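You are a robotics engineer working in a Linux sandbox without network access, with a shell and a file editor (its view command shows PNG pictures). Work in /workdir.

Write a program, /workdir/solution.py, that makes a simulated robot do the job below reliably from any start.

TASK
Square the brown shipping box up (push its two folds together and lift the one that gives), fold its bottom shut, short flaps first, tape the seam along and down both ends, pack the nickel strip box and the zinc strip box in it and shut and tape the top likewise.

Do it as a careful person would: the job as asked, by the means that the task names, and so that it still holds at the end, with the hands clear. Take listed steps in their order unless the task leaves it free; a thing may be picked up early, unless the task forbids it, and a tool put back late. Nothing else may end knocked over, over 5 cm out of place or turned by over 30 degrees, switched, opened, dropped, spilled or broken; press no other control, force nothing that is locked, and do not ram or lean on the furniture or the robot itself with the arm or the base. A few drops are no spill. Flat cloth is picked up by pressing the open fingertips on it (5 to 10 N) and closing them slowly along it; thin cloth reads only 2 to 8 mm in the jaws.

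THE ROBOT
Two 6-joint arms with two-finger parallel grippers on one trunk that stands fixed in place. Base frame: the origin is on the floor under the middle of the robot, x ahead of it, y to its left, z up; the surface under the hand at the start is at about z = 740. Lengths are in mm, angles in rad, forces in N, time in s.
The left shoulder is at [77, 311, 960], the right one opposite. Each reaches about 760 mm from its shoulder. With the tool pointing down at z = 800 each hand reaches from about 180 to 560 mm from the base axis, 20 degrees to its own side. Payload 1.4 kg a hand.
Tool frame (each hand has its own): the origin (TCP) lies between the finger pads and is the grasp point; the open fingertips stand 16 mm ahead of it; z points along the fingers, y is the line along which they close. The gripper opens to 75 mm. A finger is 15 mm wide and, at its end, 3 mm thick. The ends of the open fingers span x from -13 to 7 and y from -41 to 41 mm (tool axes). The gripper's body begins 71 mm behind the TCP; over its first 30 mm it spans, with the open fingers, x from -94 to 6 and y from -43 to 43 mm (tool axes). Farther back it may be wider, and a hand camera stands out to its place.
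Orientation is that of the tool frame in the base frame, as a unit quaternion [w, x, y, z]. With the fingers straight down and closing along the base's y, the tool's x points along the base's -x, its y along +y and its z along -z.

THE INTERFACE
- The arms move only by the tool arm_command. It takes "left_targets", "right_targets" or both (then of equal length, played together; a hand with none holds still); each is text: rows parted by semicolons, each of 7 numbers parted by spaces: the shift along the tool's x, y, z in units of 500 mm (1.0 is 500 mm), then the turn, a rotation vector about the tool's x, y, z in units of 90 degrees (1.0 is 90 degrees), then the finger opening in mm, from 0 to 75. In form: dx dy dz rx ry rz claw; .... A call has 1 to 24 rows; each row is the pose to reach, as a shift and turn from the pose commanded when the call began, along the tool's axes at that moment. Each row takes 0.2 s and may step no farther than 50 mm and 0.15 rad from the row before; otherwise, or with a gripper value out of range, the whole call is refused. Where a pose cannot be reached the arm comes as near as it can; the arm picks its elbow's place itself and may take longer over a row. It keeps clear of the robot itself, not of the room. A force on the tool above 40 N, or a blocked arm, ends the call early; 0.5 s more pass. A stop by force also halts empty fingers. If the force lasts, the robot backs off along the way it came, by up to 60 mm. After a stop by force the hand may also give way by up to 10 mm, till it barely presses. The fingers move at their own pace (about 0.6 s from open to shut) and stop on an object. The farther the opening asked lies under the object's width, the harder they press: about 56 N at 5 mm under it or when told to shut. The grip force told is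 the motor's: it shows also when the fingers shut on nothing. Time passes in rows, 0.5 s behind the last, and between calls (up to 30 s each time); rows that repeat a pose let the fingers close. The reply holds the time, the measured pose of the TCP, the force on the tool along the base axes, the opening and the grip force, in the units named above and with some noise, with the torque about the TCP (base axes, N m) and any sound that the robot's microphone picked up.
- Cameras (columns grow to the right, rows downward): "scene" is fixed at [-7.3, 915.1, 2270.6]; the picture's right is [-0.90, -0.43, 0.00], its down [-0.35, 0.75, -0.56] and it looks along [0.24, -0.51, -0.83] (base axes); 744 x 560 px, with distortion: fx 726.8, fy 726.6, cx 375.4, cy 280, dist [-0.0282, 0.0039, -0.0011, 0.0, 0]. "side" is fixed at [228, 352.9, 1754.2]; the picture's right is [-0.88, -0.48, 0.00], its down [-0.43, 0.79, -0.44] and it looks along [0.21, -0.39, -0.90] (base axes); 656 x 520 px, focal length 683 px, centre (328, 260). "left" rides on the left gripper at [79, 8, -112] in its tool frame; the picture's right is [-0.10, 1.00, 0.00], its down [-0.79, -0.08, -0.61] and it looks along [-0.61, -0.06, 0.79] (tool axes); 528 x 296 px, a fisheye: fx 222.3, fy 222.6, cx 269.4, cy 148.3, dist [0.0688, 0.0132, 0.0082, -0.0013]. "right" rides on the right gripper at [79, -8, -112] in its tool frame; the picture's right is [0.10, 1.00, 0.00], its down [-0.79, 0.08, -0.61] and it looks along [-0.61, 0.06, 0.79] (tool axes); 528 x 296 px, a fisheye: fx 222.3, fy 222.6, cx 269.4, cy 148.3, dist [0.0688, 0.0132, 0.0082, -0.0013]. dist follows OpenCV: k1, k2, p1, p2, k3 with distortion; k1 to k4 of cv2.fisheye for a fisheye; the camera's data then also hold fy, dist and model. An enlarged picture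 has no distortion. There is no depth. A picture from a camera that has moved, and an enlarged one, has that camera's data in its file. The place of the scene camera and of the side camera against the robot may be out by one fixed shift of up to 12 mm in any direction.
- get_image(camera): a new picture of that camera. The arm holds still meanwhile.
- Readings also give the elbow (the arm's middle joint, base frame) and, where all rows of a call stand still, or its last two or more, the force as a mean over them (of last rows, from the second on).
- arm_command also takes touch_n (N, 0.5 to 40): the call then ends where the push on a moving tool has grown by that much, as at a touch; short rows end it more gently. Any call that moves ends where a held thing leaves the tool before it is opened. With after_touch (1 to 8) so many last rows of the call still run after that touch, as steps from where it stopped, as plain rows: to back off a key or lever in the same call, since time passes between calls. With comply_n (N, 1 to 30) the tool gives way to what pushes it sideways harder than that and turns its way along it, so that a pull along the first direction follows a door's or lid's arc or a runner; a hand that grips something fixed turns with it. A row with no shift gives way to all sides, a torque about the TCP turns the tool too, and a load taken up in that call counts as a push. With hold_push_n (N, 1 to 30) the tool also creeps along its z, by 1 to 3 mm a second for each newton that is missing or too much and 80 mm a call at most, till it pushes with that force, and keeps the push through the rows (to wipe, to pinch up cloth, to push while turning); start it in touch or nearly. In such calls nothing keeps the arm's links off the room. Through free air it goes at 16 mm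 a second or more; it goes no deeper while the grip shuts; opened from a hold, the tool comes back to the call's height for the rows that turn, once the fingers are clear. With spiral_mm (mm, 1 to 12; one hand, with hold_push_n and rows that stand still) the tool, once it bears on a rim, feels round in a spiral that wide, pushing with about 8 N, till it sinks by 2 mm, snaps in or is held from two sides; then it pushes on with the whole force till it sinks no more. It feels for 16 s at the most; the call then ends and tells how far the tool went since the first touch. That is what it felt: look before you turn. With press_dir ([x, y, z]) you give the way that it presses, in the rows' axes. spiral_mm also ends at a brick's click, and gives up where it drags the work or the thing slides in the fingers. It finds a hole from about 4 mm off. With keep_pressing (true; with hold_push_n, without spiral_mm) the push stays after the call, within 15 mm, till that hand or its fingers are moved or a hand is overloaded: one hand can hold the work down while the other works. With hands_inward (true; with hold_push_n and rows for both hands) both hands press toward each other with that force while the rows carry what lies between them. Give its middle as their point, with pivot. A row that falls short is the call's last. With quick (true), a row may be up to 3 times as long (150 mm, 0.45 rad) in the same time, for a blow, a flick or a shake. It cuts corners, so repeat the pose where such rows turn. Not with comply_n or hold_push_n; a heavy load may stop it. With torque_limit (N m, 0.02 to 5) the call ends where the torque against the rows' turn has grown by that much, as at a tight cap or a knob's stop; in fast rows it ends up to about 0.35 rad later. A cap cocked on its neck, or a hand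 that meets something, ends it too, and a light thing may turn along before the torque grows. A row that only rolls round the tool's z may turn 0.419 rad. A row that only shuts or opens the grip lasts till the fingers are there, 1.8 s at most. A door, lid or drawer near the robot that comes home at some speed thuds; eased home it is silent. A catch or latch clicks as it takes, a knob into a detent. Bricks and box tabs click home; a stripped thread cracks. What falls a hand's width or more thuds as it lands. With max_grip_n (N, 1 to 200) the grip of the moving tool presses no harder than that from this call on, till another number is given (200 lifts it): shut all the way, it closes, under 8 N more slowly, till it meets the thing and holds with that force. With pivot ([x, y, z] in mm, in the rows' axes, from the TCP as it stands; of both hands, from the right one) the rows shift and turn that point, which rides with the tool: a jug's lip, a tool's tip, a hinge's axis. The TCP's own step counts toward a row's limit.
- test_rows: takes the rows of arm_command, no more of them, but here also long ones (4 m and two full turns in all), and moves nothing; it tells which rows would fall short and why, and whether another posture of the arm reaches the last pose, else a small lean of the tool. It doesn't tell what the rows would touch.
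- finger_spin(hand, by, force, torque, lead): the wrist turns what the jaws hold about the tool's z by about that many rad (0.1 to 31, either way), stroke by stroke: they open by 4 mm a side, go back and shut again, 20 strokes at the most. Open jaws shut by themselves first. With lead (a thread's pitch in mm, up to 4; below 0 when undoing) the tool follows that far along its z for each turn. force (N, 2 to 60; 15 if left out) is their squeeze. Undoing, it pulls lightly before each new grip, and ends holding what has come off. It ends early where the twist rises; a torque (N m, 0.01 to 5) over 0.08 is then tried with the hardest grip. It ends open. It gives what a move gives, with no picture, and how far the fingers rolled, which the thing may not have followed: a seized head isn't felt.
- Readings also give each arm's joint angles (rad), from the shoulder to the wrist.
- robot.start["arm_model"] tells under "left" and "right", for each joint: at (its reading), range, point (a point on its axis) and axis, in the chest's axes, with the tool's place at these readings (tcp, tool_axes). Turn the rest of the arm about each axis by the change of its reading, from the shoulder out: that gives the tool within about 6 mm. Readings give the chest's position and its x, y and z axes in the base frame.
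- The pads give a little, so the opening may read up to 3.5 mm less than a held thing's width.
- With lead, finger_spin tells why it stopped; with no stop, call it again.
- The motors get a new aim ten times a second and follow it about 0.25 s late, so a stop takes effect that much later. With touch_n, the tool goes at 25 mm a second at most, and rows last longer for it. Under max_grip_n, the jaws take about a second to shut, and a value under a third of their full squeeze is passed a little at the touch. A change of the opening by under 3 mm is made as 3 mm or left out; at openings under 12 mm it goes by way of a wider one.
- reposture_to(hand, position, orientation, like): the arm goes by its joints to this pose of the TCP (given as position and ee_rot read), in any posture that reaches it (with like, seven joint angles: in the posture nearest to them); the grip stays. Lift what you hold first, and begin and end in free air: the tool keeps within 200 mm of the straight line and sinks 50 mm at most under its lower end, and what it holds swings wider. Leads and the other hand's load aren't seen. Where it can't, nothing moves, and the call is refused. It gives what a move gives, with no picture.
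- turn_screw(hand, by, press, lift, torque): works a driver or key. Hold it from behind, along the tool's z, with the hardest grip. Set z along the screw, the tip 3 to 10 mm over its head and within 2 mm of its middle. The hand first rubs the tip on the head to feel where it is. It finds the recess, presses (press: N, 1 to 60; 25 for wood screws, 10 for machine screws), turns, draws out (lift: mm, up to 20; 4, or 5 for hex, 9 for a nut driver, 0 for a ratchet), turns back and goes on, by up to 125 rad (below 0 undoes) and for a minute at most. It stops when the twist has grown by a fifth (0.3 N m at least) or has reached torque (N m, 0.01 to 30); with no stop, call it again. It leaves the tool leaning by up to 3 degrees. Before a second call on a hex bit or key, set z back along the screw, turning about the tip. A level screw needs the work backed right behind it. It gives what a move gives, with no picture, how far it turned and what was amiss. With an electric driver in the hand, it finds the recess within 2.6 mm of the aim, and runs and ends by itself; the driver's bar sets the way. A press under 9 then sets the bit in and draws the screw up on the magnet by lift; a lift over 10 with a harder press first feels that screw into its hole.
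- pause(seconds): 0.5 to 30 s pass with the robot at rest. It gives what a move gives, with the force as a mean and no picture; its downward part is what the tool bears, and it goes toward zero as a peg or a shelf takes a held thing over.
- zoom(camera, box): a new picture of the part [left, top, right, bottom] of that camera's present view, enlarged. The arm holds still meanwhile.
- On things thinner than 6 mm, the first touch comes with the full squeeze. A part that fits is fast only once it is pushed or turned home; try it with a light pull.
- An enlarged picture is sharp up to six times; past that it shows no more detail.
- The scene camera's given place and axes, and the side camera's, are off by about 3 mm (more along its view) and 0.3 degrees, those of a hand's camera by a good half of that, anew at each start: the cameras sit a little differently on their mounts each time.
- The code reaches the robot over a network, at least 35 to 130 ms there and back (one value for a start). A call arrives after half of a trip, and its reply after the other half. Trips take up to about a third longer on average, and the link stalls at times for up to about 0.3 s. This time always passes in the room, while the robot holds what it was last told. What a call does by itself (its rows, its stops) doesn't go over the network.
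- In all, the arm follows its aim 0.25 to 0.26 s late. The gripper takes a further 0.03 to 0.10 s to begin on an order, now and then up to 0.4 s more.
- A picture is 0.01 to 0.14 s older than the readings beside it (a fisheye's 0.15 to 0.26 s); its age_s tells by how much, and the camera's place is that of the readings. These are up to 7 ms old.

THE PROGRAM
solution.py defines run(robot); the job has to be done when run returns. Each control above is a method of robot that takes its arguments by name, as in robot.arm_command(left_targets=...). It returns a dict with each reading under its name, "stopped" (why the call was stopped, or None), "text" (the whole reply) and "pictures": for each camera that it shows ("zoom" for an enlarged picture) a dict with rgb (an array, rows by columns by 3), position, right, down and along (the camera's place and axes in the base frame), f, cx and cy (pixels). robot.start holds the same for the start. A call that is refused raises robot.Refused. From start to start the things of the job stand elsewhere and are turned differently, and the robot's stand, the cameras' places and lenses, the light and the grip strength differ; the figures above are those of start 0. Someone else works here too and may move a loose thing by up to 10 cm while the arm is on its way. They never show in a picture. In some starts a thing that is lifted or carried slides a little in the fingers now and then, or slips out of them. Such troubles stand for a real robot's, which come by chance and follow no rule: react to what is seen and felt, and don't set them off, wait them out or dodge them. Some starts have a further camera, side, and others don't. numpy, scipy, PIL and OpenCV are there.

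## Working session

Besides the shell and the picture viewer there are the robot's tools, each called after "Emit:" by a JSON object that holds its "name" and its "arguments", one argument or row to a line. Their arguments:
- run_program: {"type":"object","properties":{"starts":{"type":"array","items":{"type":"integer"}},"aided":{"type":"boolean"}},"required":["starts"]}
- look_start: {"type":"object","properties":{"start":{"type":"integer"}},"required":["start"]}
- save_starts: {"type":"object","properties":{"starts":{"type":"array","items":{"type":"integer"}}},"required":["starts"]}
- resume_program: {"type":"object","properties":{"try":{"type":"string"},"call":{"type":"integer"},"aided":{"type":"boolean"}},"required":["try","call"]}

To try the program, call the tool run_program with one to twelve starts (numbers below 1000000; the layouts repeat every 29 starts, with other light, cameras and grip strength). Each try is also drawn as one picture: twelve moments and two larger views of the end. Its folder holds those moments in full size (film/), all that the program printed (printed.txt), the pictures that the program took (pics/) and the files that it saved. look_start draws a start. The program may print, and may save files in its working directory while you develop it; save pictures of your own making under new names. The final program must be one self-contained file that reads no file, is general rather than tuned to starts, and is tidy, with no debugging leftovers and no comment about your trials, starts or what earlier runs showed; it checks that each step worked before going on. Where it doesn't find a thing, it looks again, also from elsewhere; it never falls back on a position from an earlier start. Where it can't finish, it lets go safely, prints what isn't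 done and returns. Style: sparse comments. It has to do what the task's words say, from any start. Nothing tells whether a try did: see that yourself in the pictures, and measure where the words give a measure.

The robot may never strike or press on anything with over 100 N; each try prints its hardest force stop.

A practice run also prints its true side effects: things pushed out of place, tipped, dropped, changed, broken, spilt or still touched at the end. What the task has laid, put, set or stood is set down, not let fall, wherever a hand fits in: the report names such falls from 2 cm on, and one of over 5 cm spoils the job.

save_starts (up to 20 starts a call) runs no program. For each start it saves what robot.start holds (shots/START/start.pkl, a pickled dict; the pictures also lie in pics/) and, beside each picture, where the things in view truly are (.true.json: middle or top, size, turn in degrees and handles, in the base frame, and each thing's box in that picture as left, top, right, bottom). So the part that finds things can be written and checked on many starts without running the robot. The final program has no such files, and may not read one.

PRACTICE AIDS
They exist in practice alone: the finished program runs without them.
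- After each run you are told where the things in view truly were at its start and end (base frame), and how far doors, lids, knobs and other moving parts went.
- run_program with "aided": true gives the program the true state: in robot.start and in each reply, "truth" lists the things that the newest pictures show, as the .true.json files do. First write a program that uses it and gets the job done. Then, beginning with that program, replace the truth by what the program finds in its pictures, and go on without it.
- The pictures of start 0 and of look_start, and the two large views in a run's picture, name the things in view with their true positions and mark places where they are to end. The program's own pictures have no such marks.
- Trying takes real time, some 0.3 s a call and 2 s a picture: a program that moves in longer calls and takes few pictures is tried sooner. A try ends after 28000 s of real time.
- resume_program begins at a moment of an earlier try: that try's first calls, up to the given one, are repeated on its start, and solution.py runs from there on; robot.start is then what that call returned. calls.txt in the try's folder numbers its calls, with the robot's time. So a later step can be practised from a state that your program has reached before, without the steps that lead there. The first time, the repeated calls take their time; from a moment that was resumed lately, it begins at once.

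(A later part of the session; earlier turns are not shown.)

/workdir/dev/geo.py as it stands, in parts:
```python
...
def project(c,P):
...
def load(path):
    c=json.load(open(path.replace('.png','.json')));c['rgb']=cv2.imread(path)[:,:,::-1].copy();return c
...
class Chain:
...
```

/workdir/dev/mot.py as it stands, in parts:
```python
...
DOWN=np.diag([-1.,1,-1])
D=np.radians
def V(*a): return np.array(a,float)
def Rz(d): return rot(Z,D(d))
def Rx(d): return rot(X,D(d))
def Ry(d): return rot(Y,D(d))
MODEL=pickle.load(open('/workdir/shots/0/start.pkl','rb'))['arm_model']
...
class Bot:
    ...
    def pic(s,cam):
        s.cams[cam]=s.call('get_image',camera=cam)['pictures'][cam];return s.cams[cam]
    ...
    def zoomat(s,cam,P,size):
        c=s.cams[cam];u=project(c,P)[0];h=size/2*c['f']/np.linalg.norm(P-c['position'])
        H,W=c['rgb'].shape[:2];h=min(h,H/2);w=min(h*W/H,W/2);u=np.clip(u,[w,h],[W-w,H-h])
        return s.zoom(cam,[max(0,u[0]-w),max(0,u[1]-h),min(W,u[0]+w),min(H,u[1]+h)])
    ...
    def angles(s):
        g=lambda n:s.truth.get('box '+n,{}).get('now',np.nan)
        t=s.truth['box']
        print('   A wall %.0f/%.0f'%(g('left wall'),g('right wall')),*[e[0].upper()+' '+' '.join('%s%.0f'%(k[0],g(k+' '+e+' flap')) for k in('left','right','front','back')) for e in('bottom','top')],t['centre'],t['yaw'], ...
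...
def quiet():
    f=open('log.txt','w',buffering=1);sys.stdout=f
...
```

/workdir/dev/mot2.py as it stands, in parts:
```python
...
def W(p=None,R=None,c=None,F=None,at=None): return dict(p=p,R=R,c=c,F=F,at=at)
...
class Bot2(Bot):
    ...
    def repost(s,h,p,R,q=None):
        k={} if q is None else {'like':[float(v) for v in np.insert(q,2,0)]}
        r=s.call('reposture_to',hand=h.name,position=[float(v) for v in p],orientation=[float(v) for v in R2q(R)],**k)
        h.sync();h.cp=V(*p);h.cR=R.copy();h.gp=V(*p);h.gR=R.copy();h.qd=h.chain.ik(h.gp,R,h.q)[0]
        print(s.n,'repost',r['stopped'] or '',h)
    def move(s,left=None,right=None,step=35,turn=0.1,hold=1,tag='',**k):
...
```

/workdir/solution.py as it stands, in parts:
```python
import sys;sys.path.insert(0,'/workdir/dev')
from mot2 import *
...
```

View /workdir/view/b.png

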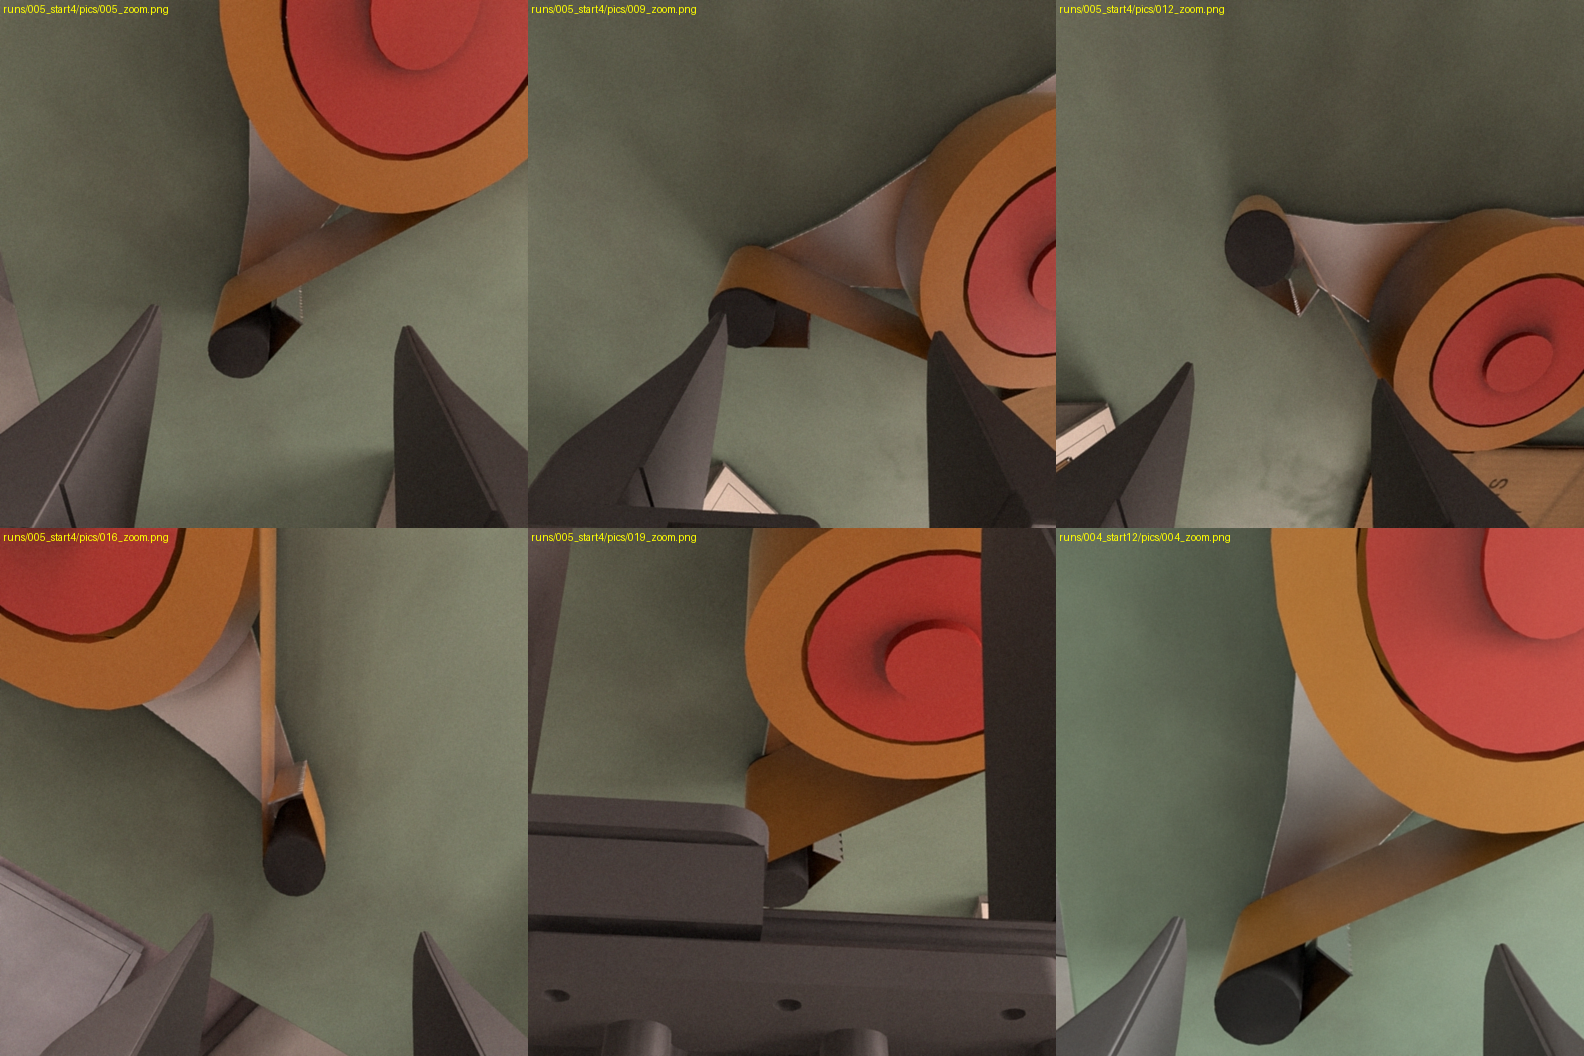

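View /workdir/view/a.png

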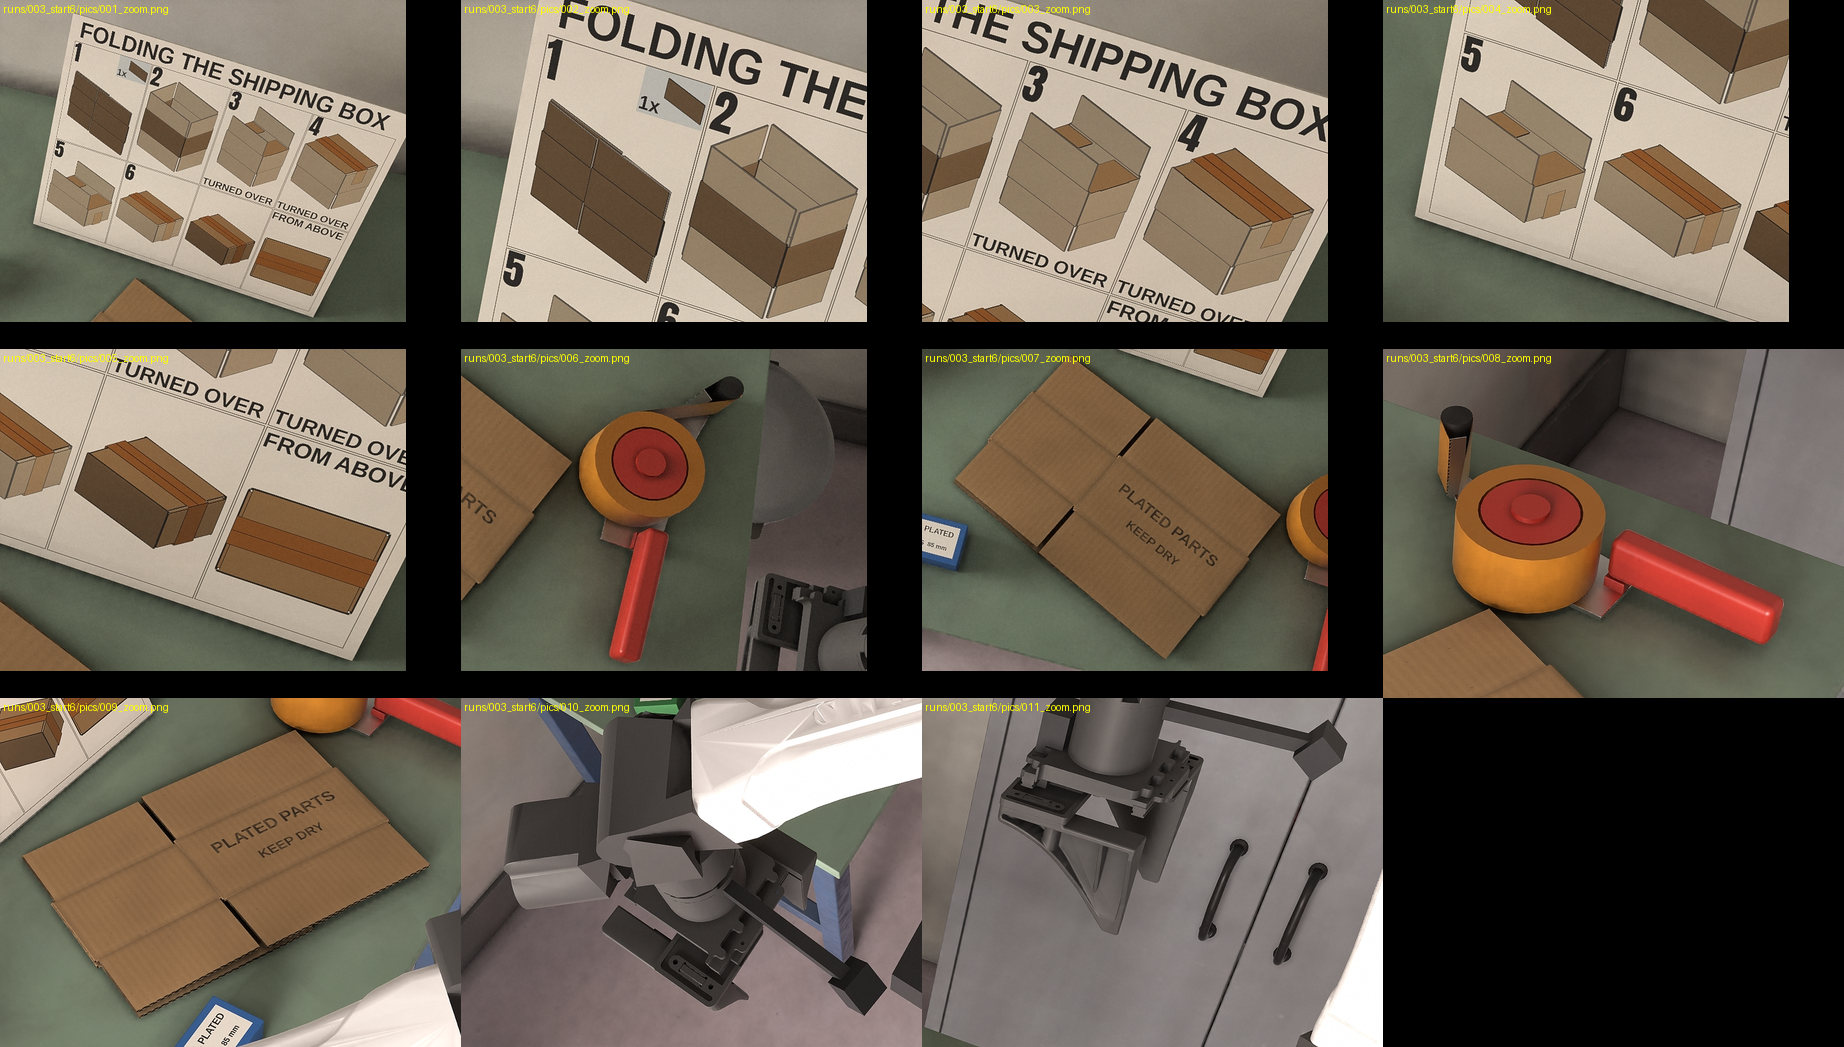

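```bash
cd /workdir && cat > tools/gunmeas.py <<'EOF'
import sys;sys.path.insert(0,'/workdir/dev')
from geo import *
def gv(png,g,z,s=.25,xr=(-170,170),yr=(-90,90),shift=(0,0)):
    c=load(png);a=np.radians(g['yaw']);xs=np.arange(*xr,s);ys=np.arange(yr[1],yr[0],-s)
    Xg,Yg=np.meshgrid(xs,ys)
    P=np.c_[g['centre'][0]+shift[0]+Xg.ravel()*np.cos(a)-Yg.ravel()*np.sin(a),g['centre'][1]+shift[1]+Xg.ravel()*np.sin(a)+Yg.ravel()*np.cos(a),np.full(Xg.size,z)]
    uv=project(c,P).astype(np.float32)
    im=cv2.remap(c['rgb'],uv[:,0].reshape(Xg.shape),uv[:,1].reshape(Xg.shape),cv2.INTER_CUBIC)[:,:,::-1].copy()
    im=np.clip(255*(im/255.)**.7,0,255).astype(np.uint8)
    for x in range(-160,170,20):
        u=int((x-xr[0])/s);cv2.line(im,(u,0),(u,im.shape[0]),(255,255,255),1);cv2.putText(im,str(x),(u+2,14),0,.45,(0,255,255))
    for y in range(-80,90,20):
        v=int((yr[1]-y)/s);cv2.line(im,(0,v),(im.shape[1],v),(255,255,255),1);cv2.putText(im,str(y),(2,v-2),0,.45,(0,255,255))
    return im
T=json.load(open('shots/6/pics/000_side.true.json'))['things'];g=[t for t in T if 'gun' in t['name']][0];print(g)
cv2.imwrite('view/a.png',np.vstack([gv('runs/003_start6/pics/006_zoom.png',g,797),gv('runs/003_start6/pics/006_zoom.png',g,741)]))
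print({k:v for k,v in load('runs/003_start6/pics/006_zoom.png').items() if k!='rgb'})
EOF
python3 tools/gunmeas.py
```

```text
{'name': 'red tape gun', 'centre': [484.0, -377.0, 769.0], 'size': [307.0, 125.0, 58.0], 'yaw': -5.0, 'tilt': 0, 'foot_top_z': [740.0, 798.0], 'handles': [[389.0, -386.0, 769.0]], 'box': [500, 243, 577, 376]}
{'position': [154.8, -21.5, 1810.9], 'right': [0.2519, -0.9678, 0.0], 'down': [-0.9235, -0.2404, -0.2988], 'along': [0.2892, 0.0753, -0.9543], 'f': 1720.8, 'cx': -406.9, 'cy': 104.0, 'age_s': 0.051}
```

View /workdir/view/a.png

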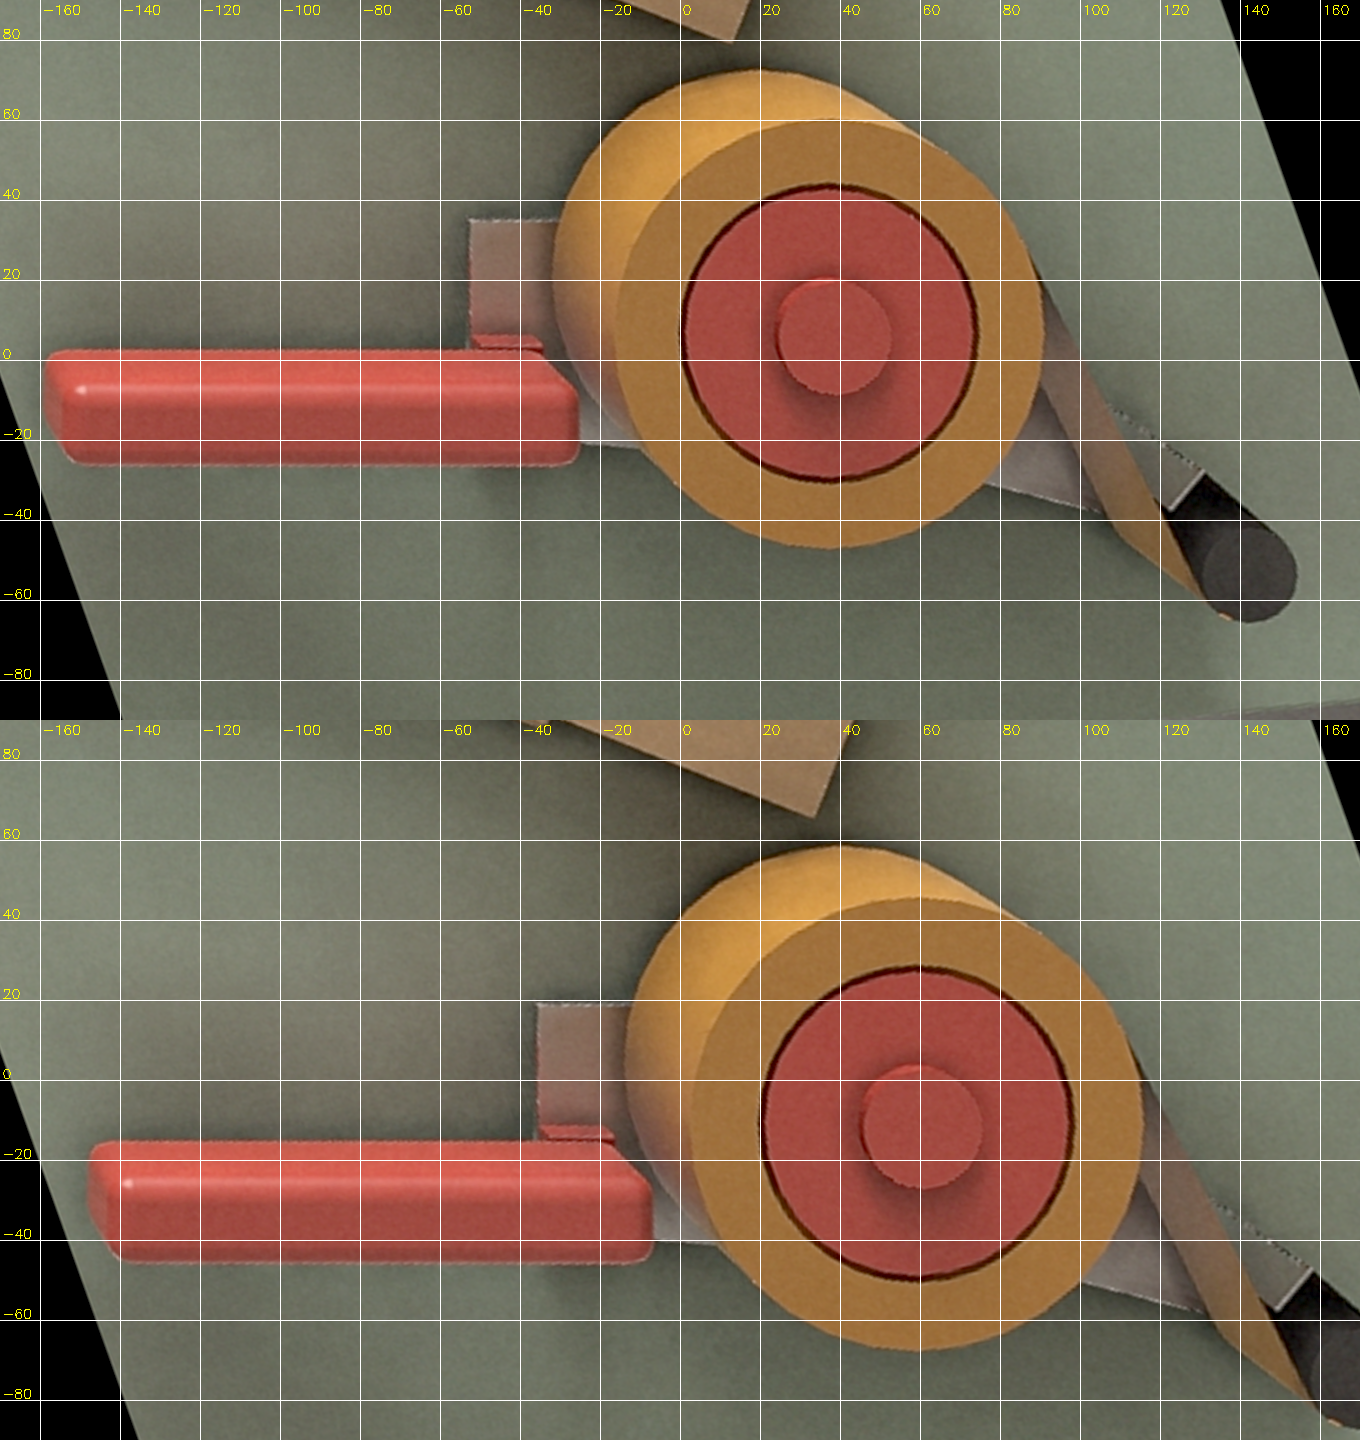

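```bash
cd /workdir && cat > tools/kin1.py <<'EOF'
import sys;sys.path.insert(0,'/workdir/dev')
from mot2 import *
ch=Chain(MODEL['right'])
print(np.degrees(ch.lo),np.degrees(ch.hi))
def gunR(psi,al):
    t=V(np.cos(D(psi)),np.sin(D(psi)),0);a=D(al)
    x=-(t*np.cos(a)+Z*np.sin(a));y=-t*np.sin(a)+Z*np.cos(a)
    return np.c_[x,y,np.cross(x,y)],t
def path(bx,by,psi,h,beta,gx=-210):
    Rt=Ry(-beta)@DOWN;g=V(gx,33.5,-8);out=[]
    for s,z,al in((-125,-50,90),(-112,-50,90),(-112,12,88),(-50,12,70),(30,12,45),(112,12,30),(112,-55,30),(112,-55,60)):
        G,t=gunR(psi,al);c=V(bx,by,h+z)+t*s
        out.append((c+G@g,G@Rt))
    return out
def test(bx,by,psi,h,beta,verbose=False):
    best=-99,None
    for q0 in(D(V(10,30,90,30,45,90)),D(V(10,30,90,30,135,-90)),D(V(10,30,90,30,45,-90)),D(V(10,30,90,30,135,90))):
        q=q0;m=99;Q=[]
        for p,R in path(bx,by,psi,h,beta):
            q,e,a=ch.ik(p,R,q);Q.append(np.degrees(q))
            if e>1 or a>.01: m=-e-a*100;break
            m=min(m,np.degrees(np.minimum(q-ch.lo,ch.hi-q)).min(),np.degrees(q[2])-25)
        if m>best[0]: best=m,np.array(Q)
    return best
if __name__=='__main__':
  for beta in(0,25,45):
    for bx,by in((300,-50),(400,-50),(450,-50),(350,50),(350,-150)):
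        print(beta,bx,by,' '.join('%d:%.0f/%.0f'%(psi,test(bx,by,psi,904,beta)[0],test(bx,by,psi,837,beta)[0]) for psi in range(150,300,15)))
EOF
python3 tools/kin1.py
```

```text
[-148.  -88.    2.  -88.    2. -118.] [173. 118. 175.  88. 178. 118.]
0 300 -50 150:-99/-99 165:-99/-99 180:-99/-99 195:-93/-93 210:-72/-93 225:-99/-99 240:-99/-99 255:-99/-99 270:-99/-99 285:-99/-99
0 400 -50 150:-99/-99 165:-99/-99 180:-99/-99 195:-11/-10 210:-58/-57 225:-99/-99 240:-99/-99 255:-99/-99 270:-99/-99 285:-99/-99
0 450 -50 150:-99/-99 165:-99/-99 180:-99/-99 195:-41/-49 210:-63/-63 225:-99/-99 240:-99/-99 255:-99/-99 270:-99/-99 285:-99/-99
0 350 50 150:-99/-99 165:-99/-99 180:-99/-99 195:-99/-99 210:-35/-37 225:-51/-50 240:-99/-99 255:-99/-99 270:-99/-99 285:-99/-99
0 350 -150 150:-99/-99 165:-99/-99 180:-47/-46 195:-90/-99 210:-99/-99 225:-99/-99 240:-99/-99 255:-99/-99 270:-99/-99 285:-99/-99
25 300 -50 150:-78/-78 165:-44/-44 180:-2/-2 195:-83/-99 210:-36/-57 225:-70/-51 240:-99/-99 255:-99/-99 270:-99/-99 285:-99/-99
25 400 -50 150:-75/-75 165:-38/-38 180:-73/-73 195:-39/-31 210:-99/-70 225:-99/-99 240:-99/-99 255:-99/-99 270:-99/-99 285:-99/-99
25 450 -50 150:-74/-74 165:-36/-36 180:-31/-13 195:-89/-74 210:-99/-99 225:-99/-99 240:-99/-99 255:-99/-99 270:-99/-99 285:-99/-99
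25 350 50 150:-99/-99 165:-78/-78 180:-42/-42 195:-15/-53 210:-65/-57 225:-98/-83 240:-99/-99 255:-99/-99 270:-99/-99 285:-99/-99
25 350 -150 150:-27/-27 165:-11/-11 180:-16/-82 195:-54/-82 210:-99/-72 225:-99/-99 240:-99/-99 255:-99/-99 270:-99/-99 285:-99/-99
45 300 -50 150:-52/-52 165:-18/-18 180:-4/-4 195:-12/-99 210:-48/-59 225:-62/-41 240:-91/-72 255:-99/-65 270:-99/-99 285:-99/-99
45 400 -50 150:-46/-46 165:-11/-11 180:-20/-14 195:-57/-38 210:-92/-72 225:-99/-99 240:-99/-99 255:-99/-99 270:-99/-99 285:-99/-99
45 450 -50 150:-44/-44 165:-24/-8 180:-60/-41 195:-99/-81 210:-99/-99 225:-99/-99 240:-99/-99 255:-99/-99 270:-99/-99 285:-99/-99
45 350 50 150:-83/-83 165:-49/-49 180:-14/-14 195:-45/-25 210:-85/-67 225:-99/-95 240:-99/-99 255:-99/-99 270:-99/-99 285:-99/-99
45 350 -150 150:-4/-4 165:-39/-39 180:-24/-99 195:-52/-65 210:-86/-67 225:-99/-93 240:-99/-99 255:-99/-99 270:-99/-99 285:-99/-99
```

```bash
cd /workdir && cat > /tmp/k.py <<'EOF'
import sys;sys.path.insert(0,'/workdir/tools')
from kin1 import *
for q in (V(0,30,90,60,90,0),V(0,30,90,60,45,0),V(0,30,90,60,45,90),V(0,30,90,60,135,90),V(0,30,90,60,135,-90),V(0,30,90,60,45,-90),V(0,0,90,0,90,0)):
    p,R=ch.fk(D(q));print(q,p,'x',R[:,0],'z',R[:,2])
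for a in ((350,-150,165,904,45),(350,-150,180,904,45),(300,-50,180,837,45),(300,-50,180,904,25)):
    print(a);m,Q=test(*a);print(m);print(Q);print([ii(p) for p,R in path(*a)])
EOF
python3 /tmp/k.py
```

```text
[-148.  -88.    2.  -88.    2. -118.] [173. 118. 175.  88. 178. 118.]
[ 0. 30. 90. 60. 90.  0.] [ 410.14 -299.99  877.8 ] x [-1.  0. -0.] z [ 0. -0. -1.]
[ 0. 30. 90. 60. 45.  0.] [ 410.14 -182.42  926.5 ] x [-1.  0.  0.] z [ 0.    0.71 -0.71]
[ 0. 30. 90. 60. 45. 90.] [ 454.21 -151.25  957.66] x [0.   0.71 0.71] z [-0.    0.71 -0.71]
[  0.  30.  90.  60. 135.  90.] [ 454.21 -386.4   895.34] x [ 0.    0.71 -0.71] z [ 0.   -0.71 -0.71]
[  0.  30.  90.  60. 135. -90.] [ 454.21 -448.73  957.67] x [-0.   -0.71  0.71] z [ 0.   -0.71 -0.71]
[  0.  30.  90.  60.  45. -90.] [ 454.21 -213.58  895.34] x [-0.   -0.71 -0.71] z [ 0.    0.71 -0.71]
[ 0.  0. 90.  0. 90.  0.] [ 565.3 -300.  1239.9] x [ 0.  0. -1.] z [ 1. -0.  0.]
(350, -150, 165, 904, 45)
-39.34144645379713
[[ -3.8   27.74  69.33  71.93  46.08 105.64]
 [ -3.43  24.38  74.26  70.02  46.15 106.14]
 [ -3.12  24.62  59.37  82.51  46.61 106.44]
 [  4.68 -16.27 107.86  53.37  54.24 112.95]
 [ 56.2  -61.55 141.69  40.91 104.19 118.  ]]
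['(505,-183,1064)', '(493,-180,1064)', '(486,-178,1127)', '(361,-145,1125)', '(203,-102,1088)', '(84,-71,1050)', '(84,-71,983)', '(170,-94,1048)']
(350, -150, 180, 904, 45)
-23.970766930264325
[[ 1.18 45.19 40.33 88.   45.01 91.68]]
['(508,-142,1064)', '(496,-142,1064)', '(488,-142,1127)', '(360,-142,1125)', '(195,-142,1088)', '(73,-142,1050)', '(73,-142,983)', '(162,-142,1048)']
(300, -50, 180, 837, 45)
-3.531869353766665
[[ 15.33  28.22  84.12  52.85  47.   111.18]
 [ 15.82  25.29  88.48  50.97  47.13 111.83]
 [ 16.24  21.46  79.73  61.41  47.77 112.16]
 [ 26.39 -15.86 123.51  33.72  58.27 118.  ]]
['(458,-42,997)', '(446,-42,997)', '(438,-42,1060)', '(310,-42,1058)', '(145,-42,1021)', '(23,-42,983)', '(23,-42,916)', '(112,-42,981)']
(300, -50, 180, 904, 25)
-1.6115086971719852
[[ 12.54  24.11  88.67  42.25  27.78 117.76]
 [ 12.95  21.17  92.91  40.26  27.96 118.  ]
 [ 13.23  17.86  83.26  51.17  28.49 118.  ]]
['(458,-42,1064)', '(446,-42,1064)', '(438,-42,1127)', '(310,-42,1125)', '(145,-42,1088)', '(23,-42,1050)', '(23,-42,983)', '(112,-42,1048)']
```

```bash
cd /workdir && cat >> dev/mot2.py <<'EOF'
def ticket():
    i=0
    while True:
        try: os.mkdir('/tmp/ticket/%d'%i);return i
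        except FileExistsError: i+=1
EOF
rm -rf /tmp/ticket; mkdir /tmp/ticket
cat > tools/prn.sh <<'EOF'
#!/bin/bash
# logs of the last N runs: N [grep pattern] [width]
for d in $(ls -d /workdir/runs/*/ | sort -V | tail -$1); do echo "== $d"; f=$d/log.txt; [ -f $f ] || f=$d/printed.txt; grep -E "${2:-.}" $f | cut -c1-${3:-200}; done
EOF
chmod +x tools/prn.sh
cat > solution.py <<'EOF'
import sys;sys.path.insert(0,'/workdir/dev')
from mot2 import *
def run(robot):
    quiet();b=Bot2(robot);L,R=b.L,b.R
    tl,tr,op=[(-45,25,75),(-30,25,75),(-55,25,75),(-45,10,75),(-45,35,0),(-30,35,0)][ticket()%6]
    print('VARIANT',tl,tr,op)
    b.repost(R,V(300,-380,950),DOWN)
    Rg=Rz(35)@DOWN
    b.repost(L,V(416,156,900),Rg)
    b.move(left=W((416,156,760),Rg,75),step=20)
    b.move(left=W(c=0),hold=3)
    b.move(left=[W((416,156,800)),W((500,290,800),DOWN),W((500,290,760))],step=20)
    b.move(left=W(c=75),hold=3)
    b.move(left=W((480,280,880)))
    b.pic('side')
    RL=Rx(tl)@DOWN;RR=Rx(tr)@DOWN;at=(0,-op/2,16)
    c=b.truth['box']['centre'];x=c[0];y=c[1]
    b.move(left=T((x,y+112,800),RL,0,0*Z),right=T((x,y-255,800),RR,op,0*Z,at))
    b.move(left=T((x,y+112,742),RL,0,-3*Z),right=T((x,y-255,742),RR,op,-3*Z,at),step=20,hold=2)
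    zt=(R.p+R.R@V(*at))[2];print('table',zt,(L.p+L.R[:,2]*16)[2])
    b.move(right=[T((x,y-255,zt+3),RR,op,0*Z,at),T((x,y-228,zt+3),RR,op,0*Z,at)],step=5)
    b.move(right=W(F=(0,8,0)),left=W(F=(0,-6,-3)))
    b.zoomat('side',V(350,-70,780),400);b.angles()
    b.move(right=T((x,y-228,zt+28),RR,op,None,at),step=5)
    b.zoomat('side',V(350,-70,780),400);b.angles()
    for f in (12,16,20,23,26,29,32):
        r=b.move(left=W(F=(0,-f,-3)),right=W(F=(0,f,-f*.05)),hold=1)
        b.zoomat('side',V(350,-70,780),400);b.angles()
        if r['stopped'] or b.truth['box left wall']['now']>5: break
EOF
```

```text
(no output)
```

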